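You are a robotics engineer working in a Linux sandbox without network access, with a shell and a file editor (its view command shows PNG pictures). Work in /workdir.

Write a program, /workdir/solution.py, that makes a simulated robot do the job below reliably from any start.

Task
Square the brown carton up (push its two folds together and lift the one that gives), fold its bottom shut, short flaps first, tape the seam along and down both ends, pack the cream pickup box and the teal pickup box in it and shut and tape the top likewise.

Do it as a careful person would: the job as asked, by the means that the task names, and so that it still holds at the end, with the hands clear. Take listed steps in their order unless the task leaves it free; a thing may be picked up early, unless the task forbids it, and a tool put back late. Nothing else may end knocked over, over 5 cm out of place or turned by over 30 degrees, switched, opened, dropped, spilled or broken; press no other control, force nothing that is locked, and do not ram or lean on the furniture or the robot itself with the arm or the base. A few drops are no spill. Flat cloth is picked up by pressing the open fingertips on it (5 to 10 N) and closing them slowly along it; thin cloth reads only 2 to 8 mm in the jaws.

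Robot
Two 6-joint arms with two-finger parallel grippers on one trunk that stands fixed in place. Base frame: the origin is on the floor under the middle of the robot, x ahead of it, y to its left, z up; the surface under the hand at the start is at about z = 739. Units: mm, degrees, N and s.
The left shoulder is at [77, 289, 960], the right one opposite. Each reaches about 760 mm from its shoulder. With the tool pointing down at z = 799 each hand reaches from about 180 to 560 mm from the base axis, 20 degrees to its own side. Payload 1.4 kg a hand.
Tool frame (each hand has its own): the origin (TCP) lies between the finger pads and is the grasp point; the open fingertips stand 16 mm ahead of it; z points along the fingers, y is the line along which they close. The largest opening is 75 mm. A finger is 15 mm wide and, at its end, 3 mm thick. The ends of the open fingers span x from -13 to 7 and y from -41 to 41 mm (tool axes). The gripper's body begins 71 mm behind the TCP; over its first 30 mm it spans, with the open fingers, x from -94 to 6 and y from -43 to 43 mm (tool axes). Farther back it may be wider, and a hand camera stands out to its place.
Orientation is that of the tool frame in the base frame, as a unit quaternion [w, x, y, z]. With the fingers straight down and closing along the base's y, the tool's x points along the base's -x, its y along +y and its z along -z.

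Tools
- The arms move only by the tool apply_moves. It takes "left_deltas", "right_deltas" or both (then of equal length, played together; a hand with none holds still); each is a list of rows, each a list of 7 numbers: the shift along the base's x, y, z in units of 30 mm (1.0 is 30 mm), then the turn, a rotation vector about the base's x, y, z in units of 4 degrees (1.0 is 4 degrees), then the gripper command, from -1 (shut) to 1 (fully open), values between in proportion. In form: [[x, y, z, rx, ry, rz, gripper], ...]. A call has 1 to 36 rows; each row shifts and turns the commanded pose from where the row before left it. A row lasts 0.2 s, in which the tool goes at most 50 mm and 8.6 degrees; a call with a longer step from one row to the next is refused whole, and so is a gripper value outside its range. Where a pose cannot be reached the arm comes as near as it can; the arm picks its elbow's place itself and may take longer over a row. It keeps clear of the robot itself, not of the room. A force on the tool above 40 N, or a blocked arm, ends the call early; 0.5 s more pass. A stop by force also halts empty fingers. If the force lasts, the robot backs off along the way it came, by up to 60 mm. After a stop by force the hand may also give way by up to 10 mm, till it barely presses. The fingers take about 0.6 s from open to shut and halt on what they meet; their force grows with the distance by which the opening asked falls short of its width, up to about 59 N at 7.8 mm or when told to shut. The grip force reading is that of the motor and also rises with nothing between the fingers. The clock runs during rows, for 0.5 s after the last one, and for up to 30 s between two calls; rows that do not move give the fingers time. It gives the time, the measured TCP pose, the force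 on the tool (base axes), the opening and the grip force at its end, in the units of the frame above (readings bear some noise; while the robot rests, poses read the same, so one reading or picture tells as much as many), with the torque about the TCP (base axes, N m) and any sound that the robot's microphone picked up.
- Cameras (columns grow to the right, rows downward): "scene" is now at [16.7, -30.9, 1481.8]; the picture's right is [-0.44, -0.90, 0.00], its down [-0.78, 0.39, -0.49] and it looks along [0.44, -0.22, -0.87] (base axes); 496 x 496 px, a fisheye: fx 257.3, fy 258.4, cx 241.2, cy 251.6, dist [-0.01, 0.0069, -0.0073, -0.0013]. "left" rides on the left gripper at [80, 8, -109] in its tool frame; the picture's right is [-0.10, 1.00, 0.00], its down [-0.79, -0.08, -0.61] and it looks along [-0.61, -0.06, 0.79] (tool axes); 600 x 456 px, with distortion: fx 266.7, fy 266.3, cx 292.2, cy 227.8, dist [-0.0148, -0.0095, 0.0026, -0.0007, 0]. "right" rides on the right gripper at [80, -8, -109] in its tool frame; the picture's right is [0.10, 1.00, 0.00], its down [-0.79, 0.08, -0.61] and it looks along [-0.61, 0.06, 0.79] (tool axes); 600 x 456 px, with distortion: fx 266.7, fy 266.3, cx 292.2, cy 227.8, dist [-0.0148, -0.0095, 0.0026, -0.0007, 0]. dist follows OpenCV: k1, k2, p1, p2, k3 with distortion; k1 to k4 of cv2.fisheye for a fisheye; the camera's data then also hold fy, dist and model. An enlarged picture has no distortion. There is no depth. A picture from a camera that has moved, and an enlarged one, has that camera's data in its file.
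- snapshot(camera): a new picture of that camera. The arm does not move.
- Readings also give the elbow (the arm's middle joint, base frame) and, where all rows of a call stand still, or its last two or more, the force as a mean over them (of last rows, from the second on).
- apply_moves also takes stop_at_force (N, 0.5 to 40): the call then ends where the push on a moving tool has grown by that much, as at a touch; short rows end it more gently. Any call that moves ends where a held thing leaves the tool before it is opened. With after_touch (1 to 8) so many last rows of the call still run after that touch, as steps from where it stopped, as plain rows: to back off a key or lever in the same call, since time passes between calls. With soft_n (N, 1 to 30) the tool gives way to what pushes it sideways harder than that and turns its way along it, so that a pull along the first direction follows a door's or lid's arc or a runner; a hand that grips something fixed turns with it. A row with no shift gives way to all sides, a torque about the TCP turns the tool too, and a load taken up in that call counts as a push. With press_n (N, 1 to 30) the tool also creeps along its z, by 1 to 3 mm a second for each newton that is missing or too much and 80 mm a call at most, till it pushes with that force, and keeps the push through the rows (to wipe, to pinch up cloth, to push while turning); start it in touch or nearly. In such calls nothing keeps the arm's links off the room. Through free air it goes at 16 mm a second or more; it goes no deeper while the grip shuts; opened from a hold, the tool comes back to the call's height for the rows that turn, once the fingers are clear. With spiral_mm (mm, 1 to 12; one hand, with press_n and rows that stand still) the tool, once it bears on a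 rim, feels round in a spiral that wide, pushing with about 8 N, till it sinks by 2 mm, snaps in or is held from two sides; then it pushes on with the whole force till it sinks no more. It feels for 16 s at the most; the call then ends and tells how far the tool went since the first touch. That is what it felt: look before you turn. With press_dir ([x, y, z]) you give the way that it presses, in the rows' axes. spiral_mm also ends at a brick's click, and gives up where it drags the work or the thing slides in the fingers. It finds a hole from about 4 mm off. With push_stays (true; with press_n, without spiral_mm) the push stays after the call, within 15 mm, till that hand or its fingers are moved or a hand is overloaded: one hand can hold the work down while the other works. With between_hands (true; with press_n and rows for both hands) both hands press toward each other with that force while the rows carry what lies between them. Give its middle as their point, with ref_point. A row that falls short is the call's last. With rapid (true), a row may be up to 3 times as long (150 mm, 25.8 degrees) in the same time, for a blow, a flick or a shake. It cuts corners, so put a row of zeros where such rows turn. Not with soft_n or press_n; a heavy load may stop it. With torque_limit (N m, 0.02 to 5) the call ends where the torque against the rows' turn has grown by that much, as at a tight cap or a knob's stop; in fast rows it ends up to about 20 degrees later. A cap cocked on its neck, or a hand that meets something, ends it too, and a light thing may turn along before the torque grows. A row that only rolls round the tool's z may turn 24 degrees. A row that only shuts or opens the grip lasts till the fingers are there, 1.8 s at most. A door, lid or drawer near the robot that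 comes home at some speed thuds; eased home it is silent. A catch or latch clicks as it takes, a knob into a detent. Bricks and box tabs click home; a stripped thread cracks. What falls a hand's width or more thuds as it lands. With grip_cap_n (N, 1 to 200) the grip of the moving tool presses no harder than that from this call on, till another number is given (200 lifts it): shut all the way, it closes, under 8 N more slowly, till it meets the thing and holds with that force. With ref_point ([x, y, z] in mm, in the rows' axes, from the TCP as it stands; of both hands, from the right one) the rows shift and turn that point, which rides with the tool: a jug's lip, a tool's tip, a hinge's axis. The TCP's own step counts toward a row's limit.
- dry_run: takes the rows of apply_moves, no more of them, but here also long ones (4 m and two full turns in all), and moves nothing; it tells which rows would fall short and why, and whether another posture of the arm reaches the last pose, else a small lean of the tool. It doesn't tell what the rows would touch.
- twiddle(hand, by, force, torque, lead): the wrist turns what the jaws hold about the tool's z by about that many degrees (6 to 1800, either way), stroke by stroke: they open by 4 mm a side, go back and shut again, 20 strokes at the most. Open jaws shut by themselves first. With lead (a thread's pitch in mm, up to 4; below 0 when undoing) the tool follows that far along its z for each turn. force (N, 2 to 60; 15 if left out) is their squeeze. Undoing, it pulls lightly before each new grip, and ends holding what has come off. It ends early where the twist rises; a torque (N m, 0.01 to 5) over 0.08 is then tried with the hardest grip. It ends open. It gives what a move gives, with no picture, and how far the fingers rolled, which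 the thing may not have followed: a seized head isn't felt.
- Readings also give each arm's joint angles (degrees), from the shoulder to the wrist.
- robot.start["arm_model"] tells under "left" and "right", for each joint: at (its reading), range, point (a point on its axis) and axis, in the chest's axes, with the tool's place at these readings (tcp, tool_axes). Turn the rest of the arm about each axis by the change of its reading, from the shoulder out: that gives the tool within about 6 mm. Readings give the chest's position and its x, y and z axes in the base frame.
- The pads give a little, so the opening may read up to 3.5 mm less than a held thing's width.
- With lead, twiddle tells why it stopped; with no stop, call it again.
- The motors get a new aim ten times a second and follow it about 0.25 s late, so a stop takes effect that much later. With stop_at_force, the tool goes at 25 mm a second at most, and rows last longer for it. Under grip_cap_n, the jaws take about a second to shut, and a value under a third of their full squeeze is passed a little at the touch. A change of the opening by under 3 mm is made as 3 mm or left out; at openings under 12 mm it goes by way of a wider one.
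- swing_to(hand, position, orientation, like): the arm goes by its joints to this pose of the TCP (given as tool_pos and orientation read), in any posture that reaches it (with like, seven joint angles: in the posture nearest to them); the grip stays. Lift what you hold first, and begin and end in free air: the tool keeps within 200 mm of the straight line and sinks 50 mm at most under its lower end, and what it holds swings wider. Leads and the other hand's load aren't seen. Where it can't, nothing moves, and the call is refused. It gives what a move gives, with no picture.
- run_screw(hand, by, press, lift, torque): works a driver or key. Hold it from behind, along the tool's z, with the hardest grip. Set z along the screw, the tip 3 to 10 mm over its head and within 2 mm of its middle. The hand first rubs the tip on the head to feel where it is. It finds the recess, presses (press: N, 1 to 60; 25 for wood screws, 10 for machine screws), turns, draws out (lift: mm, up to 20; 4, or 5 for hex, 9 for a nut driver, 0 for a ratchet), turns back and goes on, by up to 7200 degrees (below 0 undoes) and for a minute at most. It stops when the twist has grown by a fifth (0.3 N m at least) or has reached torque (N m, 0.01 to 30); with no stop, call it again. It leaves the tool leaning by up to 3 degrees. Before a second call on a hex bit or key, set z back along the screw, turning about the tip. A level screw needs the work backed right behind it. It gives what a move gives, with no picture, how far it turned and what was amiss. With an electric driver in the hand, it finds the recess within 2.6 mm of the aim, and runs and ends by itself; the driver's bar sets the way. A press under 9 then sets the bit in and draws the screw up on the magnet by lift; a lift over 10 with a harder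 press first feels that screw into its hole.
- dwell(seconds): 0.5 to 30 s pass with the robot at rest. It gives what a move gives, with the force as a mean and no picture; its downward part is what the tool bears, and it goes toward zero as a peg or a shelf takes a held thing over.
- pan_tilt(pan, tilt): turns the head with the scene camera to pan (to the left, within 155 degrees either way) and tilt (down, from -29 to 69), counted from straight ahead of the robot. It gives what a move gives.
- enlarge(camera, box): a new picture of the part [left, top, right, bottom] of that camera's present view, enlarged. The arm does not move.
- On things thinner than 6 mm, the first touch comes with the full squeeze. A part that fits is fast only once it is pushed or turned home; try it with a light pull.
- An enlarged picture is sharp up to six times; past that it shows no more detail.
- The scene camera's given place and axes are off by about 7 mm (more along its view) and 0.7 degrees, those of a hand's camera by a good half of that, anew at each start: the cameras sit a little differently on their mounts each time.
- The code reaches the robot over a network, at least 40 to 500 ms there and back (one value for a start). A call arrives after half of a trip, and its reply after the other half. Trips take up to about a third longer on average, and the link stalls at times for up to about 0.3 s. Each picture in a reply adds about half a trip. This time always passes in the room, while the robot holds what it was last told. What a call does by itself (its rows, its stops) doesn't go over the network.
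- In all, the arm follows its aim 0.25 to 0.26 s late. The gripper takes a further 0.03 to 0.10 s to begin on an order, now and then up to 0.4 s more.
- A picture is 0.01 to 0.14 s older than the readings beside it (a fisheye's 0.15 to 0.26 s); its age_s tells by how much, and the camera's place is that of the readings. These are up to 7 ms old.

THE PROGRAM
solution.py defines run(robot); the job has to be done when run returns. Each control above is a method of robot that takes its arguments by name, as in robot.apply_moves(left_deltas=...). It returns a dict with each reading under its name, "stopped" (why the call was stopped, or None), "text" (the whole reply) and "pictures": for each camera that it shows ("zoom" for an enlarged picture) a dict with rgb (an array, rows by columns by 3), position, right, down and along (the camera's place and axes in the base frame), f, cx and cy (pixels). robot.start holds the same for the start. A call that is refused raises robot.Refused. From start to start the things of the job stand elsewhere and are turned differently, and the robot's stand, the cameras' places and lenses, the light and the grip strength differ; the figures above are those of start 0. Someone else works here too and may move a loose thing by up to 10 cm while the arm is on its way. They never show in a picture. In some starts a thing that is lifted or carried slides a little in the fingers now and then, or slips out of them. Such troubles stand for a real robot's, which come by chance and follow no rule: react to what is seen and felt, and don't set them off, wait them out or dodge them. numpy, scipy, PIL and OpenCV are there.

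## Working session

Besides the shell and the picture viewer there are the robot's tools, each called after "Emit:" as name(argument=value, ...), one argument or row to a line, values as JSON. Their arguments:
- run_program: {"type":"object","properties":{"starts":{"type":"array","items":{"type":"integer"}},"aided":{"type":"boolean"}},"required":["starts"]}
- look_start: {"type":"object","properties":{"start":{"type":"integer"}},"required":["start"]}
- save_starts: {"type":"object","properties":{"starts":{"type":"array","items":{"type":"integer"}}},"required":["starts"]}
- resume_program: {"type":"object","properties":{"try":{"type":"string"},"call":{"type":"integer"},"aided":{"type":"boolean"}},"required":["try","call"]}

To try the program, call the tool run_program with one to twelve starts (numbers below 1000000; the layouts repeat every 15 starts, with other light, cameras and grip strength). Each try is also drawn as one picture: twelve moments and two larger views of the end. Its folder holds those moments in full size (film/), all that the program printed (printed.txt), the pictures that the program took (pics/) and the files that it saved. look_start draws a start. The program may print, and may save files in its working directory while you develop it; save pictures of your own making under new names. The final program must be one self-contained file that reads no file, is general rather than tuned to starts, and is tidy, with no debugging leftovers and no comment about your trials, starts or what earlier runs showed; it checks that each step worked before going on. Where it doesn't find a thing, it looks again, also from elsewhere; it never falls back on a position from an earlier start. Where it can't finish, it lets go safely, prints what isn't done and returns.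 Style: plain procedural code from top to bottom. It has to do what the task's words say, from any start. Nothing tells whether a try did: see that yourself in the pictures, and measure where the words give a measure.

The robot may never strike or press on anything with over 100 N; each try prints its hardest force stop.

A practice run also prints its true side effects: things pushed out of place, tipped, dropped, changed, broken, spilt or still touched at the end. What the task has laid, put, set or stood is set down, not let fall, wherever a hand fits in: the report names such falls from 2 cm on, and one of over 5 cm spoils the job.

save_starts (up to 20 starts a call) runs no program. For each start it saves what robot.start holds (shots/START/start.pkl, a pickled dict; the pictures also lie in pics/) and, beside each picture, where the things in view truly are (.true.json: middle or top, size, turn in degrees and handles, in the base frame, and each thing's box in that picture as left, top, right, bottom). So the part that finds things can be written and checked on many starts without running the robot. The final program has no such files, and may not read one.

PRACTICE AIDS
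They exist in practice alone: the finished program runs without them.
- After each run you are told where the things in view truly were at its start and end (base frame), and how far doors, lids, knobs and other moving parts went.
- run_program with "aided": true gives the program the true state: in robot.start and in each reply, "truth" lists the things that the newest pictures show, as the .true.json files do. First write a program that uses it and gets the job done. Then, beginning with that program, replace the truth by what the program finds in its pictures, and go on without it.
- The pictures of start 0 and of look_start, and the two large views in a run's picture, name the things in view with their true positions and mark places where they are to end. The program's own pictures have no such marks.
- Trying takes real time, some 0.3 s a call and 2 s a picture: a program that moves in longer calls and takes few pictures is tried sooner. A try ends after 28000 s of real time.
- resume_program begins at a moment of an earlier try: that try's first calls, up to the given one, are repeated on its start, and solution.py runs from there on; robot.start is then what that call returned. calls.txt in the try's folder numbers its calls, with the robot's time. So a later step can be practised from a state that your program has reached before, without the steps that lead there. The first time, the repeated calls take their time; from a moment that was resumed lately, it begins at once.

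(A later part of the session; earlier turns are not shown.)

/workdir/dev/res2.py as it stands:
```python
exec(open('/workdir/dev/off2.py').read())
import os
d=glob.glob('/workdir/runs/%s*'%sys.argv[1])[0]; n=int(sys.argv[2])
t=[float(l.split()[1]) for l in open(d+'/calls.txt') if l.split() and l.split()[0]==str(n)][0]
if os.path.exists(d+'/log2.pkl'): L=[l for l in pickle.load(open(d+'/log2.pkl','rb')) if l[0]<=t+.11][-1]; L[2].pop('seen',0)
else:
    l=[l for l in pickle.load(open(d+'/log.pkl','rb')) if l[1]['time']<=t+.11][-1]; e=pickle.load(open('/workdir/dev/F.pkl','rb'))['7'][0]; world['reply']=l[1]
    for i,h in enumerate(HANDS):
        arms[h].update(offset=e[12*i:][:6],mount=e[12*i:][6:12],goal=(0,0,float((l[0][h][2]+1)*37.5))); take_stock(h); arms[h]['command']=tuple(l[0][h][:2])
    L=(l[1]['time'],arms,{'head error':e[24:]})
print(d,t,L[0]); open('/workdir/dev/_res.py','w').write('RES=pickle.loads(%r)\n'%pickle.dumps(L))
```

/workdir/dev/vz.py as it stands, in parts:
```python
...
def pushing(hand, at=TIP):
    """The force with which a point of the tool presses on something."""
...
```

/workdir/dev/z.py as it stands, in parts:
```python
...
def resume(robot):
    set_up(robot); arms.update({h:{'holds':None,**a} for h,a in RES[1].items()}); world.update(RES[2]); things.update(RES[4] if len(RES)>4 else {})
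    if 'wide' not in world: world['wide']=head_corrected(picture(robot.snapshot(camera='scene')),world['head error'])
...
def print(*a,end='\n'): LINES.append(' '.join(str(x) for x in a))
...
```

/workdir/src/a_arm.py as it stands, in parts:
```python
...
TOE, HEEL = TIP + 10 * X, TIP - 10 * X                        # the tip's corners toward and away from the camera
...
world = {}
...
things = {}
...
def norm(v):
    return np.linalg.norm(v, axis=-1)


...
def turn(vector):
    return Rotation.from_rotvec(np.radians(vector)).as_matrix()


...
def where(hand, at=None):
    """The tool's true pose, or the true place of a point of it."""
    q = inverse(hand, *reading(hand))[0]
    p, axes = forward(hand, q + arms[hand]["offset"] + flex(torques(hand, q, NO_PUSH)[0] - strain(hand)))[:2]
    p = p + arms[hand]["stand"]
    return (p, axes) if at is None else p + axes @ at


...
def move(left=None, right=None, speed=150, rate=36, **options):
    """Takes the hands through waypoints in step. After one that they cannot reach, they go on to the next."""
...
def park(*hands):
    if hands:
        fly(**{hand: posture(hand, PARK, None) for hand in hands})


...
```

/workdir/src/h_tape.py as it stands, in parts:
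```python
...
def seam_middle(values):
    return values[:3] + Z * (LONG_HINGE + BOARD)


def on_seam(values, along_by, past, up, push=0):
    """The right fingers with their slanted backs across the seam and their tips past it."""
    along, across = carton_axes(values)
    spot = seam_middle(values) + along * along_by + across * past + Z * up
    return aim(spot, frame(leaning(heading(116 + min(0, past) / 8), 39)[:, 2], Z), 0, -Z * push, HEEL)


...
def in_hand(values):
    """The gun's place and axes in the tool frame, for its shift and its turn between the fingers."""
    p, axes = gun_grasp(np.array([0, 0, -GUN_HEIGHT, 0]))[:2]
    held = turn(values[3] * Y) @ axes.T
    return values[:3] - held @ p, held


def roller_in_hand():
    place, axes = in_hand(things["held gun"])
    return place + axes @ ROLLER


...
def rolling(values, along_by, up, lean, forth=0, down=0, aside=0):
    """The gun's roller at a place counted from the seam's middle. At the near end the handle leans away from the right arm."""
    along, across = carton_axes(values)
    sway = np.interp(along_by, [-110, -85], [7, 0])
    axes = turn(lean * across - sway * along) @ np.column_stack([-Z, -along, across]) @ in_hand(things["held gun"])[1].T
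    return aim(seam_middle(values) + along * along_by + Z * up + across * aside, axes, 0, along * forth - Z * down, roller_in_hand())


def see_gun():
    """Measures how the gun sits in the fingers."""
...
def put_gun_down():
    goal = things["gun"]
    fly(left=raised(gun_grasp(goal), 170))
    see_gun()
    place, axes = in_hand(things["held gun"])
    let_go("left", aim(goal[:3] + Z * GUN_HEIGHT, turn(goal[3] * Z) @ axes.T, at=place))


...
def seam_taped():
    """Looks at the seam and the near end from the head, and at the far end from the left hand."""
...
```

```bash
cd /workdir; cat src/g_fold.py src/i_pack.py src/j_run.py; cat dev/f14.py; cat dev/fall.py; cat dev/mk2.sh; cat dev/z.py
```

```text
# ---------------------------------------------------------------- turning the standing carton and folding its flaps
# The left hand works on the flaps at the positive end and side of the carton's axes, the right hand on the others.

FOR_TAPING = 62, 31    # the y and the yaw at which both arms reach all along the seam


def carton_axes(values):
    return heading(values[3]), heading(values[3] + 90)


def see_flaps(expected, doubtful):
    """Measures the standing carton and the angles of its upper flaps, trying every angle for the doubtful ones."""
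    values = np.r_[things["carton"][:5], expected, things["carton"][9:]]
    values, _, pic = seek("carton", standing_carton, values, [5, 5, 0, 3, 2] + [5] * 4 + [1] * 4)

    def support(option):
        evidence, count = ratings(standing_carton, option, np.zeros((1, len(option))), [pic], 3)
        return evidence[0] - 0.25 * count

    for i in doubtful:
        values = max((np.r_[values[:i], angle, values[i + 1:]] for angle in range(-30, 112, 2)), key=support)
    things["carton"] = values
    return measure("carton", standing_carton, [2, 2, 0, 1, 1] + [2] * 8)[5:9]


def on_end_walls(line, out=0, squeeze=0, back=0):
    """The outsides of both hands' fingertips where a line meets the end walls, or drawn back and up.

    A line is x, y, z, yaw and how far the hands are turned about it.
    """
    along, across = carton_axes(line)
    grip = []
    for inward, toward in ((-along, -Y), (along, heading(75 + line[3] / 6))):
        axes = turn(line[4] * along) @ frame(leaning(toward, 52)[:, 2], across)
        grip.append(aim(line[:3] - inward * (LENGTH / 2 + BOARD + 2 + out) + (Z * (line[2] < on_table(line)[2] + 90) - axes[:, 2]) * back, axes, 0, inward * squeeze))
    return grip


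def carry_by_end_walls(model, lines, squeeze):
    """Takes the carton between the fingertips on the first line and leaves it on the last."""
    fly(**dict(zip(HANDS, on_end_walls(lines[0] * [1, 1, 1, 1, 0], 25, back=70))))
    check_carton(model)
    move_both([on_end_walls(lines[0], 15)])
    move_both([on_end_walls(lines[0], 0, force) for force in (2, 5, squeeze)], speed=40)
    move_both([on_end_walls(line, 0, squeeze) for line in lines], speed=50)
    move_both([on_end_walls(lines[-1]), on_end_walls(lines[-1], 20), on_end_walls(lines[-1] * [1, 1, 1, 1, 0], 30, back=70)], speed=100)
    park(*HANDS)


def carry_by_flaps(lines):
    """Takes the carton by its upright short flaps; while it is open at both ends, a squeeze would fold it flat again."""
    def astride(line, opening, up=0):
        along, across = carton_axes(line)
        return [aim(line[:3] + along * side * (LENGTH + BOARD) / 2 + Z * (85 + up), leaning(-across, 30), opening, at=TCP) for side in (1, -1)]

    fly(**dict(zip(HANDS, astride(lines[0], 40, 65))))
    check_carton(standing_carton)
    move_both([astride(lines[0], 40)] + [astride(lines[0], 0)] * 4 + [astride(line, 0) for line in lines], speed=60)
    move_both([astride(lines[-1], 40)] * 4 + [astride(lines[-1], 40, 65)])
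    park(*HANDS)


def turn_carton(y, yaw, slack=18):
    """Carries the standing carton to y in the middle of the table, and turns it."""
    carried = 0
    for _ in range(8):
        start, limp = things["carton"][:4], things["carton"][5:].max() < 60
        goal = np.r_[work_place(y)[:2], start[2], yaw + (yaw - start[3]) / 20]
        if norm(goal[:2] - start[:2]) < slack + 2 * carried and abs(yaw - start[3]) < 2 + slack / 8 + carried:
            return
        lines = [np.r_[start + s * (goal - start), 0] + [0, 0, 15 if 0 < s < 1 else 10, 0, 0] for s in np.linspace(0, 1, 7)]
        if attempt(carry_by_flaps, lines) if limp else attempt(carry_by_end_walls, standing_carton, lines, 9):
            things["carton"], carried = np.r_[goal, things["carton"][4:]], carried + 1
        measure("carton", standing_carton, [6, 6, 0, 4, 2] + [2] * 8)
    raise Failed("the carton could not be turned")


def on_short_flap(hand, values, inward_by, up, push=0, tilt=35):
    """The fingertips at a place counted from a short flap's hinge."""
    out, aside = SIDE[hand] * np.array(carton_axes(values))
    spot = values[:3] + out * (LENGTH / 2 - inward_by) + aside * 12 + Z * (SHORT_HINGE + up)
    return aim(spot, leaning(-out, tilt), 0, -unit(out * up + Z * inward_by) * push)


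def bend_short_flaps(values, seconds):
    """Bends both short flaps far down, so that they spring back to about level. Packed boxes stop the left one early."""
    arc = [(8, 55, 4), (38, 50, 4), (55, 30, 4), (61, 0, 4), (53, -28, 4, 37), (41, -45, 4, 29), (25, -52, 4, 18), (9, -55, 4, 9)]
    arcs = {"left": arc[:5] + arc[4:5] * 3 if world["taped ends"] else arc, "right": arc}
    fly(**{hand: on_short_flap(hand, values, -30, 110) for hand in HANDS})
    check_carton(standing_carton)
    move(**{hand: on_short_flap(hand, values, -30, 55) for hand in HANDS})
    move(**{hand: [on_short_flap(hand, values, *step) for step in arcs[hand]] for hand in HANDS}, speed=60)
    wait(seconds)
    move(**{hand: [on_short_flap(hand, values, *step[:2], 0, *step[3:]) for step in arcs[hand][:1:-1] + [(30, 70), (-30, 120)]]
            for hand in HANDS}, speed=60)
    park(*HANDS)


def fold_short_flaps():
    due = np.array([62 if world["taped ends"] else 100, 100])
    for tries in range(5):
        turn_carton(0, 90, 40)
        if attempt(bend_short_flaps, things["carton"], 0.5 + tries):
            if (see_flaps([*due, *things["carton"][7:9]], (5, 6))[:2] > 0.65 * due).all():
                things["carton"][5:7] = np.maximum(things["carton"][5:7], 2 * due - 100)
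                return
        else:
            see_flaps(things["carton"][5:9], (5, 6))
    raise Failed("the short flaps would not stay folded")


def long_hinge(hand, values):
    """The middle of the hinge of a hand's long flap, and the way from there to the seam."""
    inward = -SIDE[hand] * heading(values[3] + 90)
    return values[:3] - inward * (WIDTH + BOARD) / 2 + Z * LONG_HINGE, inward


def on_long_flap(hand, values, angle, push=0, radius=55):
    """The fingertips on the outside of a long flap that stands at an angle."""
    hinge, inward = long_hinge(hand, values)
    way, face = Z * cos(angle) + inward * sin(angle), inward * cos(angle) - Z * sin(angle)
    axes = leaning(turn((-10, -40)[HANDS.index(hand)] * Z) @ inward, np.interp(angle, [-30, 0, 20, 60], [55, 70, 70, 42]))
    slope = np.interp(angle, [6, 45, 85], [0, 40, 85])
    return aim(hinge + way * radius - face * 5, axes, 0, (inward * cos(slope) - Z * sin(slope)) * push)


def bend_long_flaps(hands, values, last):
    """Pushes long flaps over step by step, steering the slippery fingertips back to their place on them."""
    slips = dict.fromkeys(hands, 0)
    for step in range(0, last + 1, 6):
        goals, radii = {}, {}
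        for hand in hands:
            rest = values[7 + HANDS.index(hand)]
            angle = max(step, rest + min(step, 22))
            radii[hand] = np.interp(angle, [20, 60], [55, 48])
            goals[hand] = on_long_flap(hand, values, angle, np.interp(angle - rest, [-2, 6, 40], [0, 3.5, 8.5]), radii[hand] - slips[hand])
        move(**goals, speed=60)
        for hand in hands:
            radius = norm(where(hand, TIP) - long_hinge(hand, values)[0])
            slips[hand] = np.clip(slips[hand] + 0.9 * (radius - radii[hand]), -20, 20)
            if not 18 < radius < 72:
                return


def leave_long_flaps(hands, values):
    """Eases the fingertips off the long flaps and lifts them clear."""
    paths = {}
    for hand in hands:
        hinge, inward = long_hinge(hand, values)
        tip = where(hand, TIP) - hinge
        angle = np.degrees(np.arctan2(tip @ inward, tip[2]))
        paths[hand] = [on_long_flap(hand, values, angle - 15, 0, norm(tip)), on_long_flap(hand, values, 15, 0, 95),
                       on_long_flap(hand, values, -25, 0, 105)]
    move(**paths, speed=50)


def trap_short_flap(values):
    """Holds the left short flap down on the boxes, and creases the right long flap over its edge."""
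    along, across = carton_axes(values)

    def on_boxes(up, push=0):
        return aim(on_table(values) + along * 42 + across * 21 + Z * (42 + up), leaning(along, 0), 0, -Z * push)

    fly(left=on_boxes(160), right=on_long_flap("right", values, -30, 0, 100))
    check_carton(standing_carton)
    move(left=[on_boxes(*step) for step in ((90,), (60, 2), (20, 4), (0, 6), (0, 14))], speed=60)
    move(right=[on_long_flap("right", values, -35, 0, 60), on_long_flap("right", values, -15)])
    bend_long_flaps(["right"], values, 72)
    wait(8)
    leave_long_flaps(["right"], values)
    move(left=[on_boxes(0), on_boxes(160)], speed=80)
    park(*HANDS)


def crease_long_flaps(values):
    fly(**{hand: on_long_flap(hand, values, -30, 0, 100) for hand in HANDS})
    check_carton(standing_carton)
    move(**{hand: [on_long_flap(hand, values, -35, 0, 60), on_long_flap(hand, values, -15)] for hand in HANDS})
    bend_long_flaps(HANDS, values, 84)
    wait(12)
    leave_long_flaps(HANDS, values)
    park(*HANDS)


def fold_long_flaps():
    """Creases both long flaps, so that they stay about half shut."""
    for _ in range(8):
        if things["carton"][7:9].min() > 35:
            return
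        turn_carton(*FOR_TAPING)
        values = things["carton"]
        if values[5] < 80 and world["taped ends"]:
            see_flaps([87, 93, values[7], 40] if attempt(trap_short_flap, values) else values[5:9], (5, 8))
        else:
            see_flaps([92, 92, 46, 46] if attempt(crease_long_flaps, values) else values[5:9], (7, 8))
    raise Failed("the long flaps would not stay folded")


# ---------------------------------------------------------------- turning the carton over and packing it

def tipping(values, lying, place):
    """The lines through the carton, a little behind its centre of weight, as it is tipped forward by a quarter turn."""
    half, to_flaps, to_bottom = WIDTH / 2 + BOARD, LEG, LONG_HINGE + BOARD / 2
    behind, ahead, height = (22, to_bottom + 22, half) if lying else (12, half + 12, to_flaps - 8)
    yaw = values[3] + 180 * lying
    start, lines = on_table(values) + heading(yaw + 90) * behind, []
    for s in np.linspace(0, 1, 10):
        up = height * cos(90 * s) + ahead * sin(90 * s) + (7 if 0 < s < 1 else -2 * s)
        lines.append(np.r_[start + s * (place - start) + Z * up, yaw + s * (90 - yaw), 88 * s - 48])
    return lines


def turn_over():
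    """Turns the carton onto its taped bottom by two quarter turns."""
    make_room(HANDLING)
    turn_carton(0, 90)
    place, quarters = work_place(0), 0
    stages = [(standing_carton, np.r_[place + Z * LEG, 90, 90, open_flaps()[::-1]]),
              (lying_carton, np.r_[place, -90, 90]),
              (standing_carton, np.r_[place + Z * (LONG_HINGE + BOARD / 2), 90, 90, open_flaps()])]
    for _ in range(7):
        attempt(carry_by_end_walls, stages[quarters][0], tipping(things["carton"], quarters, place), 12)
        quarters = recognise(stages)
        if quarters == 2:
            return
    raise Failed("the carton could not be turned over")


def packing(values, box, side, roll, aside, up=0):
    """The held box in or over one side of the carton, rolled so that the hand leans away from that side's wall.

    The boxes go toward the left hand's end, which leaves the other short flap room to be creased.
    """
    along, across = carton_axes(values)
    floor = on_table(values) + along * 22 + Z * 2 * BOARD
    height = (box[6] - 3) * cos(roll) + box[5] / 2 * sin(roll) + up
    return aim(floor + side * across * aside + Z * height, turn(side * roll * along) @ leaning(along, PACKING_TILT), at=TCP)


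def put_in(name, side, roll, aside):
    """Sets a box down on the carton's bottom."""
    take(name)
    box = things[name]
    move(right=shifted("right", Z * 110), speed=120)
    fly(right=aim(on_table(things["carton"]) + [0, -230, 220], leaning(heading(45), PACKING_TILT), at=TCP))
    check_carton(standing_carton)
    values = things["carton"]
    move(right=packing(values, box, side, 0, 8, 175), speed=120)
    way_in = [packing(values, box, side, roll * s, aside * t, up) for s, t, up in ((0, 0.3, 150), (0.6, 0.5, 85), (1, 0.9, 30), (1, 1, 0))]
    move(right=way_in, speed=50)
    arms["right"].update(holds=None, load=NO_LOAD)
    things[name] = np.r_[on_table(way_in[-1][0]), values[3], box[4:]]
    move(right=[shifted("right")] * 2 + [shifted("right", opening=box[5] + 7)] * 4)
    move(right=way_in[::-1], speed=60, grip_cap_n=200)


def in_carton(name):
    return (abs(np.array(carton_axes(things["carton"])) @ (things[name][:3] - things["carton"][:3])) < [LENGTH / 2, WIDTH / 2]).all()


def seen_inside(name, side):
    """Looks into the carton from the right hand."""
    values, box = things["carton"], things[name]
    move(right=packing(values, box, side, 0, 8, 175))
    pic = hand_corrected(look_from("right"), arms["right"])
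    pic["arms"] += list(standing_carton(values))
    park("right")
    return refine(pickup_box, np.r_[on_table(box) + Z * 2 * BOARD, box[3:]], [12, 12, 1, 8, 0, 0, 0], [pic])[1] > 0.25


def pack(name, side, roll, aside):
    for _ in range(6):
        turn_carton(0, 90)
        make_room([name])
        attempt(put_in, name, side, roll, aside)
        if in_carton(name) and seen_inside(name, side):
            return
        see_thing(name)
        if in_carton(name):
            return
    raise Failed("the %s could not be packed" % name)


# ---------------------------------------------------------------- the job

def find_things():
    """Calibrates and surveys, and does both once more if something is missed."""
    try:
        survey(calibrate())
    except Failed:
        survey(calibrate())


def erect():
    slide_carton()
    stand_up()


def close_end():
    fold_short_flaps()
    shut_and_tape()


def pack_boxes():
    turn_over()
    pack("cream box", -1, 18, 29)
    pack("teal box", 1, 14, 24)


def put_gun_back():
    see_thing("gun")
    shift_thing("gun", world["gun's place"])


def run(robot):
    set_up(robot)
    steps = [("finding the things", find_things), ("squaring the carton", erect), ("shutting and taping its bottom", close_end),
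             ("packing the boxes", pack_boxes), ("shutting and taping its top", close_end), ("putting the tape gun back", put_gun_back)]
    for i, (_, step) in enumerate(steps):
        try:
            step()
        except (Failed, robot.Refused) as trouble:
            print("Stopped, because %s. Not done: %s." % (trouble, "; ".join(what for what, _ in steps[i:])))
            with contextlib.suppress(Failed, robot.Refused):
                attempt(back_out)
            return
    print("The carton is packed, and its bottom and top are shut and taped.")
def st(tag):
    v=things['carton']; A=turn(v[3]*Z); m=seam_middle(v); G=where('left')[1]@in_hand(things['held gun'])[1]
    print(tag,'roller',((where('left',roller_in_hand())-m)@A).round(),'F',(pushing('left',roller_in_hand())@A).round(1),'axis',np.degrees(G[:,2]@A)[[0,2]].round(),'holder',((where('right',HEEL)-m)@A).round())
def main(robot):
    resume(robot); values=things['carton']; see_gun()
    for s in UP_THE_NEAR_END:
        move(left=rolling(values,*s),speed=40); st(s)
        if s[1] in (-54,-25) and len(s)>3 and s[3]>5: look(seam_middle(values)-heading(values[3])*100,120); print({k:v for k,v in world['seen'].get('red tape gun',{}).items() if k in('centre','yaw','tilt')})
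def main(robot): _run(robot); truth('',things['carton'][:3],150)
#!/bin/bash
cd /workdir/dev; cat ../src/[a-y]_*.py z.py _res.py "$@" > ../solution.py; python3 -m py_compile ../solution.py
import pickle,copy,sys,traceback
_run=run
np.set_printoptions(precision=1,suppress=True,linewidth=200)
LOG=[]; TR={}; PICS=[]
def _log():
    LOG.append((world['reply']['time'],copy.deepcopy(arms),copy.deepcopy({k:({**v,'rgb':np.zeros((496,1,1),np.uint8)} if k=='wide' else v) for k,v in world.items() if k not in('robot','reply','cloud')}),{k:v for k,v in world['reply'].items() if k not in('pictures','truth')},copy.deepcopy(things)))
_send=send
def send(rows,**k):
    ok=_send(rows,**k); _log(); return ok
class _Robot:
    def __init__(s,r): s.r=r
    def __getattr__(s,n): return getattr(s.r,n)
    def apply_moves(s,**k):
        r=s.r.apply_moves(**k)
        for l in r['text'].split('\n'):
            if 'short' in l or 'heard' in l or 'stopped' in l: print('  !! t%.0f'%r['time'],l[:170].replace('out of reach, approached as far as the arm can',''))
        return r
_move=move
def move(left=None,right=None,**k):
    for h,p in zip(HANDS,(left,right)):
        if p:
            a=arms[h]['goal']; w=(99,)
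            for i,b in enumerate(p if isinstance(p,list) else [p]):
                for s in (.5,1):
                    q,m=inverse(h,a[0]+s*(b[0]-a[0]),turn(s*turn_of(b[1]@a[1].T))@a[1])
                    if m<w[0]: w=(round(float(m)),h,i,q.round())
                a=b
            if w[0]<2: print('!!! reach',w,[(f.name,f.lineno) for f in traceback.extract_stack()[-3:-1]])
    return _move(left,right,**k)
_picture=picture
def picture(r):
    t=r.get('truth')
    if t is not None:
        world['seen']={x['name'].replace('brown carton ',''):x for x in t}; TR.update(world['seen'])
    return _picture(r)
_look=look
def look(at,radius):
    p=_look(at,radius); PICS.append({**p,'truth':world.get('seen'),'time':world['reply']['time'],'hands':{h:(*where(h),gap(h)) for h in HANDS},'by':traceback.extract_stack()[-2].name}); return p
def truth(tag,at,radius=200):
    look(at,radius); N=world.get('seen',{})
    s=' '.join('%s=%.0f'%(''.join(w[0] for w in k.split()),v['now']) for k,v in sorted(N.items()) if 'now' in v and abs(v['now'])>2.5 and k not in('back wall','right wall'))
    c=N.get('brown carton'); print('  T',tag,s,('C %s yaw %s tilt %s'%(np.array(c['centre'],int),c.get('yaw'),c.get('tilt')) if c else ''))
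def show(*hs,at=TIP): print('t%.0f'%world['reply']['time'],*[x for h in hs or HANDS for x in (h[0],where(h,at).round(),pushing(h,at).round())],end='')
_measure=measure
def measure(*a):
    v=_measure(*a); _log(); return v
def resume(robot):
    set_up(robot); arms.update({h:{'holds':None,**a} for h,a in RES[1].items()}); world.update(RES[2]); things.update(RES[4] if len(RES)>4 else {})
    if 'wide' not in world: world['wide']=head_corrected(picture(robot.snapshot(camera='scene')),world['head error'])
def run(robot):
    try: main(robot)
    finally: pickle.dump(LOG,open('log2.pkl','wb')); pickle.dump(PICS,open('pics.pkl','wb'))
_sight=sight
def sight(model,*a):
    v,s,p=_sight(model,*a); FITS.append((len(PICS)-1,model.__name__,v)); N=world.get('seen') or {}
    tr=' '.join('%s=%.0f'%(''.join(w[0] for w in k.split()),x['now']) for k,x in sorted(N.items()) if 'now' in x and abs(x['now'])>2.5 and k not in('back wall','right wall')) if 'carton' in model.__name__ else ''
    PICS[-1]['fit']=(model.__name__,v.copy(),model(v)); LINES.append('t%.0f #%d %s %s %.2f %s'%(world['reply']['time'],len(PICS)-1,model.__name__[:9],' '.join('%.0f'%x for x in v),s,tr)); return v,s,p
FITS=[]; LINES=[]
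_look_from=look_from
def look_from(hand):
    p=_look_from(hand)
    if 'table' in world: PICS.append({**hand_corrected(p,arms[hand]),'time':world['reply']['time'],'by':hand})
    return p
import builtins
def print(*a,end='\n'): LINES.append(' '.join(str(x) for x in a))
def run(robot):
    try: main(_Robot(robot)); builtins.print([l for l in LINES if l.startswith(('Stopped','The carton'))])
    except Exception as e: LINES.append(traceback.format_exc()[-700:] if not isinstance(e,Failed) else 'FAILED %s'%e); builtins.print(LINES[-1][-200:])
    finally:
        for p in PICS: p.pop('edges',0)
        pickle.dump(LOG,open('log2.pkl','wb')); pickle.dump(PICS,open('pics.pkl','wb')); open('lines.txt','w').write('\n'.join(LINES)+'\n')
_survey=survey
def survey(V):
    pickle.dump((V,arms,{k:world[k] for k in('wide','head error','chest')},TR,None),open('cal.pkl','wb')); _survey(V); look(np.array([400,100,740.]),720); print(*[v[:4].astype(int) for k,v in things.items()],world['table']*[1000,1000,1],world['middle'].round(),world['wall'])
def _trace(n):
    f=globals()[n]
    def g(*a,**k):
        print('> t%.0f %s %s'%(world['reply']['time'],n,a[0] if a and isinstance(a[0],str) else '')); r=f(*a,**k)
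        if n=='see_gun': print('gun',things['held gun'])
        _log(); return r
    globals()[n]=g
for _n in 'carry slide part_layers overbend raise_near_end bend_short_flaps trap_short_flap crease_long_flaps hold_shut take_gun see_gun put_gun_down seam_taped turn_over carry_by_end_walls carry_by_flaps put_in put_gun_back'.split(): _trace(_n)
_tt=tape_tint
def tape_tint(*a):
    r=_tt(*a); print('tape',(r*100).astype(int)); return r
_bo=back_out
def back_out():
    print('!!! back_out t%.0f'%world['reply']['time'],str(sys.exc_info()[1])[:60]); _bo()
_si=seen_inside
def seen_inside(*a):
    r=_si(*a)
    if not r: print('!!! not seen inside')
    return r
def pushing(hand, at=TIP):
    """The force with which a point of the tool presses on something."""
    q = inverse(hand, *reading(hand))[0]
    p, axes, points, pins = forward(hand, q)
    trust = GIVE / STICTION
    levers = np.cross(pins, p + axes @ at - points) / 1000
    return np.linalg.lstsq(levers * trust[:, None], (strain(hand) - torques(hand, q, NO_PUSH)[1]) * trust, rcond=None)[0]
```

```bash
cd /workdir/dev; cat ed.py; cat off2.py; cat dg.py; cat tp2.py; ls ../runs | tail -30; python3 res2.py 074_start7 374; ./mk2.sh f14.py
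```

```text
def sub(f,a,b,n=1):
    import glob
    f=glob.glob('/workdir/src/'+f+'*.py')[0]; s=open(f).read(); assert s.count(a)==n,(f,a,s.count(a)); open(f,'w').write(s.replace(a,b))
def redef(f,name,new):
    import glob,re
    f=glob.glob('/workdir/src/'+f+'*.py')[0]; s=open(f).read(); m=re.search(r'^def %s\(.*?\n\n\n'%name,s,re.S|re.M); assert m,name
    open(f,'w').write(s[:m.start()]+(new.strip('\n')+'\n\n\n' if new else '')+s[m.end():])
import pickle,sys,glob,json,time
for f in sorted(glob.glob('/workdir/src/[a-y]_*.py')): exec(open(f).read())
np.set_printoptions(precision=1,suppress=True,linewidth=200)
class _R: start=pickle.load(open('/workdir/shots/7/start.pkl','rb'))
set_up(_R)
exec(open('/workdir/dev/vz.py').read())
import sys,re,glob
for r in sys.argv[1:]:
  for d in sorted(glob.glob('/workdir/runs/%s'%(r if 'start' in r else r+'_*')),key=lambda d:int(d.split('start')[1])):
    o=[]; low=9
    for l in open(d+'/lines.txt'):
        l=l.strip()
        if l.startswith('>'):
            w=l.split(); n=w[2]
            if n in('see_gun','put_gun_down','seam_taped','take_gun','turn_over','put_gun_back'): continue
            o.append({'carry':'mv','part_layers':'part','overbend':'ob','raise_near_end':'up','bend_short_flaps':'SHORT','trap_short_flap':'trap','crease_long_flaps':'long','hold_shut':'hold','carry_by_end_walls':'c','carry_by_flaps':'cf','put_in':'in'}.get(n,n)+(':'+w[3] if len(w)>3 else '')+'@'+w[1][1:])
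        elif 'heard' in l: o.append(''.join({'rip':'r','snap':'S'}.get(x,'<'+x+'>') for x in l.split('heard: ')[1].split(', ')))
        elif l.startswith('tape'): v=[int(x) for x in re.findall(r'-?\d+',l)]; o.append('T%d'%min(v) if min(v)>5 else 'T'+str(v).replace(' ',''))
        elif l.startswith('gun'): v=[float(x) for x in re.findall(r'-?[\d.]+',l)]; o+=[l] if max(map(abs,v))>7 else []
        elif l.startswith('!!! reach') and ('back_out' in l or "'park'" in l or "('move', " in l): pass
        elif l.startswith('!!'): o.append('\n   '+re.sub(r'\(1 is at the shoulder\)|\(the readings are.*|; the commanded.*|array|\(row \d+: |the arm |the |\.0? ',' ',l).replace('  ',' ')[:105]+' |')
        elif l.startswith(('Stopped','Trace','FAILED')) or 'Error' in l: o.append(l[:70])
    print(d.split('/')[-1],*o)
exec(open('/workdir/dev/off2.py').read())
d=sorted(glob.glob('/workdir/runs/%s*'%sys.argv[1]))[-1]; t0,t1=map(float,sys.argv[2:4]); last=0
for t,a,w,r,th in pickle.load(open(d+'/log2.pkl','rb')):
    if t0<=t<=t1 and t!=last and 'held gun' in th:
        arms.update(a); world.update(w); world['reply']=r; things.update(th); v=th['carton']; A=turn(v[3]*Z); m=seam_middle(v); last=t
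        print(t,'roller',((where('left',roller_in_hand())-m)@A).round(),'F',(pushing('left',roller_in_hand())@A).round(),'holder',((where('right',HEEL)-m)@A).round(),(pushing('right')@A).round(),r.get('heard') or '',inverse('left',*reading('left'))[0].round(),inverse('left',*a['left']['command'])[0].round())
060_start12
061_start12
062_start12
063_start12
064_start12
065_start12
066_start12
067_start12
068_start12
069_start12
070_start0
070_start1
070_start2
070_start3
071_start0
071_start1
071_start2
071_start3
072_start2
073_start0
073_start1
073_start2
073_start3
074_start4
074_start5
074_start6
074_start7
074_start8
074_start9
075_start5
/workdir/runs/074_start7 762.3 762.3
```

Emit:
resume_program(
  try="074_start7",
  call=374,
  aided=true,
)

```text
start 7: the program ran to its end; ended at 778 s after 14 calls; force stops 0; side effects: carton back top is still touched; tape gun is still touched; picture: runs/076_start7/film.png
truly, at the start (base frame, mm): cream pickup box middle [253.0, -195.0, 755.0], turned -36.0 degrees; brown carton inside top [299.0, 141.0, 811.0], turned -77.0 degrees; teal pickup box middle [374.0, -220.0, 755.0], turned -57.0 degrees; brown carton left wall middle [331.0, 179.0, 746.0], turned to 2.0 degrees (shut 90.0, open 0.0); brown carton left bottom flap middle [255.0, 162.0, 746.0], turned to 0.0 degrees (shut 90.0, open 0.0); brown carton front bottom flap middle [258.0, 132.0, 740.0], turned to 0.0 degrees (shut 90.0, open 0.0); brown carton left top flap middle [406.0, 197.0, 746.0], turned to 0.0 degrees (shut 90.0, open 0.0); brown carton front top flap middle [417.0, 168.0, 740.0], turned to 0.0 degrees (shut 90.0, open 0.0); brown carton back wall middle [369.0, 14.0, 748.0], turned to 178.0 degrees (shut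 90.0, open 0.0); brown carton back bottom flap middle [290.0, -5.0, 748.0], turned to 0.0 degrees (shut 90.0, open 0.0); brown carton back top flap middle [449.0, 32.0, 748.0], turned to 0.0 degrees (shut 90.0, open 0.0); carton leaflet middle [648.0, -24.0, 871.0], turned -101.0 degrees; red tape gun middle [413.0, 458.0, 767.0], turned -29.0 degrees; green jack plug middle [481.0, -459.0, 780.0], turned -93.0 degrees
truly, at the end (base frame, mm): brown carton middle [416.0, 10.0, 785.0], turned -152.0 degrees; cream pickup box middle [416.0, 45.0, 761.0], turned 27.0 degrees; brown carton back top flap middle [366.0, 105.0, 831.0], turned to 90.6 degrees (shut 90.0, open 0.0); brown carton front top flap middle [399.0, 41.0, 831.0], turned to 90.1 degrees (shut 90.0, open 0.0); brown carton left top flap middle [441.0, 104.0, 825.0], turned to 93.3 degrees (shut 90.0, open 0.0); red tape gun middle [287.0, 24.0, 990.0], turned -109.0 degrees; brown carton back wall middle [349.0, 137.0, 785.0], turned to 90.0 degrees (shut 90.0, open 0.0); brown carton right top flap middle [324.0, 42.0, 825.0], turned to 93.9 degrees (shut 90.0, open 0.0); brown carton left wall middle [473.0, 121.0, 785.0], turned to 90.0 degrees (shut 90.0, open 0.0); brown carton left bottom flap middle [441.0, 104.0, 743.0], turned to 89.7 degrees (shut 90.0, open 0.0); brown carton right wall middle [292.0, 26.0, 785.0], turned to 90.0 degrees (shut 90.0, open 0.0); brown carton right bottom flap middle [324.0, 42.0, 743.0], turned to 89.7 degrees (shut 90.0, open 0.0); carton leaflet middle [648.0, -24.0, 871.0], turned -101.0 degrees
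truly, parts that move: brown carton left wall turns from 90 (shut) to 0 (open) degrees: 2 at the start, 2 to 135 on the way, 90 at the end; brown carton left bottom flap turns from 90 (shut) to 0 (open) degrees: 0 at the start, 0 to 170.4 on the way, 89.7 at the end; brown carton front bottom flap turns from 90 (shut) to 0 (open) degrees: 0 at the start, 0 to 90.7 on the way, 90 at the end; brown carton left top flap turns from 90 (shut) to 0 (open) degrees: 0 at the start, -3.1 to 130.6 on the way, 93.3 at the end; brown carton front top flap turns from 90 (shut) to 0 (open) degrees: 0 at the start, -1.5 to 90.3 on the way, 90.1 at the end; brown carton back wall turns from 90 (shut) to 0 (open) degrees: 178 at the start, 45 to 178 on the way, 90 at the end; brown carton back bottom flap turns from 90 (shut) to 0 (open) degrees: 0 at the start, -1.3 to 90.7 on the way, 90 at the end; brown carton back top flap turns from 90 (shut) to 0 (open) degrees: 0 at the start, 0 to 90.6 on the way, 90.6 at the end
[]
```

```bash
cd /workdir/dev; cat ../runs/076_start7/lines.txt | cut -c1-200; cat m3.py; python3 m3.py 076_start7 3 500 1 2 3
```

```text
> t762 see_gun 
gun [2.4 2.9 2.1 3.6]
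(-134, -54, 0) roller [-132.   -8.  -45.] F [ 0.4 -4.  -4. ] axis [-0. -9.] holder [ 9. 27. -5.]
(-116, -54, 0, 2) roller [-110.   -5.  -48.] F [0.4 4.8 3.1] axis [ 0. -8.] holder [ 9. 27. -5.]
(-116, -54, 0, 6.5) roller [-111.   -4.  -48.] F [4.6 6.4 4.4] axis [ 1. -8.] holder [ 9. 27. -5.]
{'centre': [224.0, 5.0, 926.0], 'yaw': -52.0, 'tilt': 104}
(-116, -25, 0, 6) roller [-110.   -1.  -23.] F [4.  7.  5.1] axis [ 0. -7.] holder [ 9. 27. -5.]
{'centre': [223.0, 8.0, 951.0], 'yaw': -53.0, 'tilt': 103}
(-116, -15, 0, 2.5) roller [-110.   -7.   -5.] F [1.4 3.  1.2] axis [ 0. -9.] holder [ 9. 27. -5.]
(-116, -5, 0, 1.5) roller [-103.   -7.    7.] F [ 0.6  0.2 -0.9] axis [-1. -9.] holder [ 9. 27. -5.]
(-100, 16, 0) roller [-97.  -5.  21.] F [-0.7  4.   2.3] axis [ 1. -6.] holder [ 9. 27. -5.]
(-85, 16, 0) roller [-85.  -6.  19.] F [-0.4  3.6  2.1] axis [ 1. -1.] holder [ 9. 27. -5.]
  !! t776 heard: rip
(-85, 13, 0, 0, 9) roller [-91.   3.  11.] F [ 0.4  0.1 -8.3] axis [1. 0.] holder [ 9. 27. -5.]
  !! t778 heard: rip
(-55, 12, 5, 0, 9) roller [-67.   1.   9.] F [ 0.9  0.4 -8.6] axis [2. 0.] holder [ 9. 27. -5.]
exec(open('/workdir/dev/off2.py').read())
P=pics_of(sys.argv[1]); cols,w=int(sys.argv[2]),int(sys.argv[3]); o=[]
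for i in map(int,sys.argv[4:]):
    p=P[i]; im=p['rgb'].copy(); f=p.get('fit') or (P[i+1].get('fit') if p['by'] in HANDS and i+1<len(P) else None)
    if f: draw(p,f[2],im)
    cv2.putText(im,'%d t%.0f %s'%(i%len(P),p['time'],p['by']),(3,18),0,.7,(255,255,0),2); o.append(im)
tile(o,cols,w)
```

View /workdir/m.png

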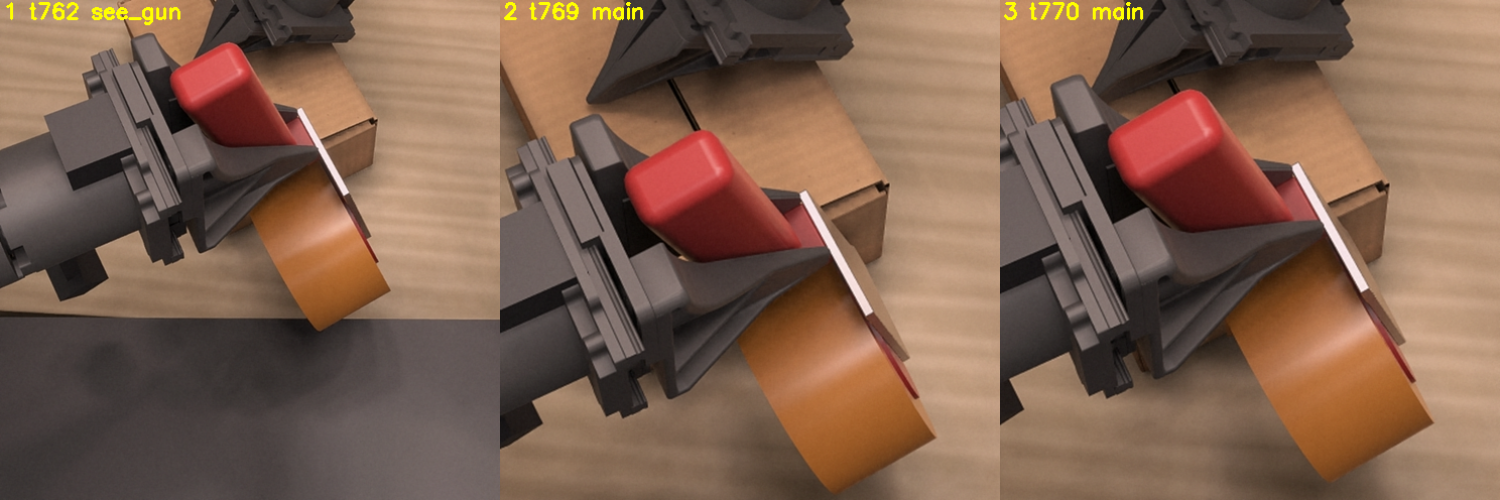

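```bash
cd /workdir/dev
cat > f15.py <<'E'
def st(tag):
    v=things['carton']; A=turn(v[3]*Z); m=seam_middle(v); G=where('left')[1]@in_hand(things['held gun'])[1]
    print(tag,'roller',((where('left',roller_in_hand())-m)@A).round(),'F',(pushing('left',roller_in_hand())@A).round(1),'steer',(world['steer']@A).round(),'holder',((where('right',HEEL)-m)@A).round())
def roll(values, *stretches):
    for steps in stretches:
        path = [rolling(values, *step) for step in steps]
        move(left=[(p + world["steer"], *rest) for p, *rest in path], speed=40)
        p, axes, _, push = path[-1]
        miss, pressed = p + axes @ roller_in_hand() - where("left", roller_in_hand()), push[:3] / max(1, norm(push[:3]))
        world["steer"] = world["steer"] + 0.8 * np.clip(miss - pressed * (miss @ pressed), -12, 12)
        st(steps[-1])
def main(robot):
    resume(robot); values=things['carton']; see_gun(); world['steer']=np.zeros(3)
    roll(values,[(-134,-30,0)],[(-130,-54,0)],[(-115,-54,0,2),(-115,-54,0,7.5)],[(-115,-38,0,7.5)],[(-115,-22,0,7)],
      [(-115,-15,0,2.5),(-115,-5,0,1),(-108,20,0),(-85,20,0)],[(-85,12,0,0,9),(-55,11,5,0,9)])
    move(right=[on_seam(values, 10, 22, 15), on_seam(values, 0, -120, 30)], speed=80)
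    roll(values,[(0,11,20,0,9)],[(60,11,34,0,8)],[(62,13,35)])
    see_gun()
    move(right=[on_seam(values, -45, 22, 30), on_seam(values, -45, 22, 0), on_seam(values, -45, 22, 0, 17)], speed=80)
    roll(values,[(62,11,35,0,8),(80,11,39,0,8)],[(96,11,42,0,7)],[(104,14,45),(128,12,48),(128,-30,50)],[(115,-30,50,-2),(115,-30,50,-7.5)],[(115,-45,50,-7.5)],[(115,-60,50,-7.5)],
      [(115,-64,46,-3),(122,-66,33,-3)],[(140,-66,33),(155,50,30)])
    move(right=[on_seam(values, -45, 22, 0), on_seam(values, -45, 22, 60)], speed=80)
    park('right'); put_gun_down(); print(seam_taped())
E
./mk2.sh f15.py; grep -n "see_gun" ../runs/074_start9/lines.txt | head -20; cat res2.py; awk 'NR>150 && NR<200' ../runs/074_start9/calls.txt | cut -c1-50 | tr '\n' ';'
```

```text
64:> t523 see_gun 
67:> t545 see_gun 
70:> t575 see_gun 
88:> t645 see_gun 
91:> t667 see_gun 
94:> t697 see_gun 
112:> t767 see_gun 
117:> t789 see_gun 
122:> t819 see_gun 
188:> t1279 see_gun 
193:> t1301 see_gun 
198:> t1331 see_gun 
exec(open('/workdir/dev/off2.py').read())
import os
d=glob.glob('/workdir/runs/%s*'%sys.argv[1])[0]; n=int(sys.argv[2])
t=[float(l.split()[1]) for l in open(d+'/calls.txt') if l.split() and l.split()[0]==str(n)][0]
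if os.path.exists(d+'/log2.pkl'): L=[l for l in pickle.load(open(d+'/log2.pkl','rb')) if l[0]<=t+.11][-1]; L[2].pop('seen',0)
else:
    l=[l for l in pickle.load(open(d+'/log.pkl','rb')) if l[1]['time']<=t+.11][-1]; e=pickle.load(open('/workdir/dev/F.pkl','rb'))['7'][0]; world['reply']=l[1]
    for i,h in enumerate(HANDS):
        arms[h].update(offset=e[12*i:][:6],mount=e[12*i:][6:12],goal=(0,0,float((l[0][h][2]+1)*37.5))); take_stock(h); arms[h]['command']=tuple(l[0][h][:2])
    L=(l[1]['time'],arms,{'head error':e[24:]})
print(d,t,L[0]); open('/workdir/dev/_res.py','w').write('RES=pickle.loads(%r)\n'%pickle.dumps(L))
151 263.0 s apply_moves;152 267.1 s apply_moves;153 268.9 s apply_moves;154 269.9 s apply_moves;155 271.1 s apply_moves;156 273.1 s apply_moves;157 274.3 s apply_moves;158 274.5 s snapshot;159 278.1 s apply_moves;160 281.7 s apply_moves;161 281.8 s enlarge;162 284.8 s apply_moves;163 285.8 s apply_moves;164 286.8 s apply_moves;165 287.8 s apply_moves;166 288.9 s apply_moves;167 289.9 s apply_moves;168 290.9 s apply_moves;169 293.1 s apply_moves;170 294.9 s apply_moves;171 297.0 s apply_moves;172 297.1 s enlarge;173 302.0 s apply_moves;174 302.1 s enlarge;175 304.9 s apply_moves;176 305.9 s apply_moves;177 307.0 s apply_moves;178 308.0 s apply_moves;179 309.0 s apply_moves;180 310.1 s apply_moves;181 311.1 s apply_moves;182 312.1 s apply_moves;183 314.9 s apply_moves;184 316.8 s apply_moves;185 320.8 s apply_moves;186 322.4 s dwell;187 325.9 s apply_moves;188 328.5 s apply_moves;189 328.6 s enlarge;190 333.1 s enlarge;191 337.4 s apply_moves;192 337.6 s enlarge;193 340.3 s apply_moves;194 342.6 s apply_moves;195 344.2 s apply_moves;196 345.4 s apply_moves;197 346.8 s apply_moves;198 348.6 s apply_moves;199 350.3 s apply_moves;
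```

Emit:
resume_program(
  try="074_start7",
  call=374,
  aided=true,
)

```text
start 7: the program ran to its end; ended at 848 s after 40 calls; force stops 0; side effects: none; picture: runs/077_start7/film.png
truly, at the start (base frame, mm): cream pickup box middle [253.0, -195.0, 755.0], turned -36.0 degrees; brown carton inside top [299.0, 141.0, 811.0], turned -77.0 degrees; teal pickup box middle [374.0, -220.0, 755.0], turned -57.0 degrees; brown carton left wall middle [331.0, 179.0, 746.0], turned to 2.0 degrees (shut 90.0, open 0.0); brown carton left bottom flap middle [255.0, 162.0, 746.0], turned to 0.0 degrees (shut 90.0, open 0.0); brown carton front bottom flap middle [258.0, 132.0, 740.0], turned to 0.0 degrees (shut 90.0, open 0.0); brown carton left top flap middle [406.0, 197.0, 746.0], turned to 0.0 degrees (shut 90.0, open 0.0); brown carton front top flap middle [417.0, 168.0, 740.0], turned to 0.0 degrees (shut 90.0, open 0.0); brown carton back wall middle [369.0, 14.0, 748.0], turned to 178.0 degrees (shut 90.0, open 0.0); brown carton back bottom flap middle [290.0, -5.0, 748.0], turned to 0.0 degrees (shut 90.0, open 0.0); brown carton back top flap middle [449.0, 32.0, 748.0], turned to 0.0 degrees (shut 90.0, open 0.0); carton leaflet middle [648.0, -24.0, 871.0], turned -101.0 degrees; red tape gun middle [413.0, 458.0, 767.0], turned -29.0 degrees; green jack plug middle [481.0, -459.0, 780.0], turned -93.0 degrees
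truly, at the end (base frame, mm): brown carton middle [415.0, 9.0, 785.0], turned -153.0 degrees; green jack plug middle [481.0, -459.0, 780.0], turned -93.0 degrees; red tape gun middle [416.0, 466.0, 767.0], turned -31.0 degrees; yellow jack plug middle [478.0, -519.0, 780.0], turned -93.0 degrees; brown carton back top flap middle [366.0, 105.0, 831.0], turned to 90.6 degrees (shut 90.0, open 0.0); brown carton back wall middle [349.0, 136.0, 785.0], turned to 90.0 degrees (shut 90.0, open 0.0); brown carton left top flap middle [441.0, 103.0, 826.0], turned to 92.5 degrees (shut 90.0, open 0.0); red jack plug middle [475.0, -579.0, 780.0], turned -93.0 degrees; brown carton left wall middle [473.0, 119.0, 785.0], turned to 90.0 degrees (shut 90.0, open 0.0); brown carton front top flap middle [399.0, 40.0, 831.0], turned to 89.5 degrees (shut 90.0, open 0.0); brown carton right top flap middle [323.0, 42.0, 825.0], turned to 93.9 degrees (shut 90.0, open 0.0); brown carton back bottom flap middle [366.0, 105.0, 740.0], turned to 90.0 degrees (shut 90.0, open 0.0); brown carton left bottom flap middle [441.0, 103.0, 743.0], turned to 89.7 degrees (shut 90.0, open 0.0); brown carton right wall middle [292.0, 26.0, 785.0], turned to 90.0 degrees (shut 90.0, open 0.0); brown carton right bottom flap middle [323.0, 42.0, 743.0], turned to 89.7 degrees (shut 90.0, open 0.0)
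truly, parts that move: brown carton left wall turns from 90 (shut) to 0 (open) degrees: 2 at the start, 2 to 90 on the way, 90 at the end; brown carton left bottom flap turns from 90 (shut) to 0 (open) degrees: 0 at the start, 0 to 89.7 on the way, 89.7 at the end; brown carton front bottom flap turns from 90 (shut) to 0 (open) degrees: 0 at the start, 0 to 0 on the way, 0 at the end; brown carton left top flap turns from 90 (shut) to 0 (open) degrees: 0 at the start, 0 to 93.3 on the way, 92.5 at the end; brown carton front top flap turns from 90 (shut) to 0 (open) degrees: 0 at the start, 0 to 89.5 on the way, 89.5 at the end; brown carton back wall turns from 90 (shut) to 0 (open) degrees: 178 at the start, 90 to 178 on the way, 90 at the end; brown carton back bottom flap turns from 90 (shut) to 0 (open) degrees: 0 at the start, 0 to 90 on the way, 90 at the end; brown carton back top flap turns from 90 (shut) to 0 (open) degrees: 0 at the start, 0 to 90.6 on the way, 90.6 at the end
[]
```

```bash
cd /workdir/dev; cat ../runs/077_start7/lines.txt | cut -c1-170
```

```text
> t762 see_gun 
gun [2.1 3.  2.4 3.6]
(-134, -30, 0) roller [-131.   -5.  -23.] F [-0.3  1.8  0.9] steer [-3.  4. -5.] holder [ 9. 27. -5.]
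!!! reach (1, 'left', 0, array([-62., -22., 174., -57.,  -0.,   0.])) [('main', 1801), ('roll', 1794)]
(-130, -54, 0) roller [-128.   -9.  -45.] F [-1.1  6.9  3.7] steer [ -4.  11. -12.] holder [ 9. 27. -5.]
!!! reach (-1, 'left', 0, array([-57., -22., 176., -60.,  -5.,   0.])) [('main', 1801), ('roll', 1794)]
  !! t769 heard: rip
(-115, -54, 0, 7.5) roller [-110.    6.  -58.] F [6.3 1.8 0.6] steer [-4.  6. -9.] holder [ 9. 27. -5.]
!!! reach (1, 'left', 0, array([-58., -25., 174., -54.,  -5.,   0.])) [('main', 1801), ('roll', 1794)]
  !! t770 heard: snap, rip
(-115, -38, 0, 7.5) roller [-109.    9.  -46.] F [4.9 7.5 5.9] steer [-4. -0. -2.] holder [ 9. 27. -5.]
  !! t772 heard: rip
(-115, -22, 0, 7) roller [-110.    2.  -25.] F [4.3 8.6 6.6] steer [-4. -2.  0.] holder [ 9. 27. -5.]
(-85, 20, 0) roller [-89.  -9.  24.] F [-0.5  3.5  1.9] steer [-1.  5. -3.] holder [ 9. 27. -5.]
  !! t777 heard: rip
(-55, 11, 5, 0, 9) roller [-64.   2.  10.] F [ 0.9 -0.4 -9.6] steer [ 7.  4. -3.] holder [ 9. 27. -5.]
  !! t784 heard: rip, rip
(0, 11, 20, 0, 9) roller [0. 4. 8.] F [  0.7  -0.8 -10.4] steer [ 6.  1. -3.] holder [   1. -120.   26.]
  !! t787 heard: rip, rip
(60, 11, 34, 0, 8) roller [60.  3.  7.] F [ 0.4 -1.  -7.8] steer [ 6. -2. -3.] holder [   1. -120.   26.]
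(62, 13, 35) roller [66. -1. 15.] F [-0.3 -0.3 -1.1] steer [ 3. -1. -4.] holder [   1. -120.   26.]
> t788 see_gun 
gun [ 0.5  1.4  1.  -0.4]
  !! t796 heard: rip
(80, 11, 39, 0, 8) roller [78. -4.  9.] F [ 0.7  0.4 -8. ] steer [ 4.  2. -4.] holder [-42.  19.  -3.]
  !! t798 heard: rip
(96, 11, 42, 0, 7) roller [96.  4.  9.] F [ 0.3 -0.8 -7.2] steer [ 4. -1. -4.] holder [-42.  19.  -3.]
(128, -30, 50) roller [135.  -4. -28.] F [-0.5  0.5 -0.8] steer [-1.  2. -6.] holder [-42.  19.  -3.]
  !! t803 heard: rip
(115, -30, 50, -7.5) roller [117.  -0. -36.] F [-8.9  2.3 -3.1] steer [-1.  2. -1.] holder [-43.  19.  -3.]
(115, -45, 50, -7.5) roller [116.  -1. -37.] F [-8.8  2.  -3.7] steer [-1.  2. -8.] holder [-45.  19.  -4.]
  !! t805 heard: rip, snap, rip
(115, -60, 50, -7.5) roller [116.   0. -56.] F [-8.4  1.1 -2.9] steer [ -1.   2. -11.] holder [-44.  19.  -3.]
(122, -66, 33, -3) roller [122.   1. -64.] F [-3.7 -1.  -4. ] steer [ -1.   2. -12.] holder [-44.  19.  -3.]
  !! t812 heard: snap
(155, 50, 30) roller [160.   2.  37.] F [-0.5 -0.2 -0.3] steer [-6. -0. -2.] holder [-44.  19.  -3.]
> t818 put_gun_down 
> t824 see_gun 
gun [ 1.8  4.4 -0.6 -0.2]
> t832 seam_taped 
t832 #6 standing_ 370 69 779 27 89 96 90 81 79 93 90 93 87 0.31 btf=91 ftf=90 ltf=92 lw=90 rbf=90 rtf=94
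t832 #8 standing_ 370 69 779 27 90 96 90 81 80 93 90 93 87 0.32 btf=91 ftf=90 ltf=92 lw=90 rbf=90 rtf=94
tape [30 30 29 31 34 39 43 46 48 51 51 52 52 54 55 56]
tape [29 16 13]
True
```

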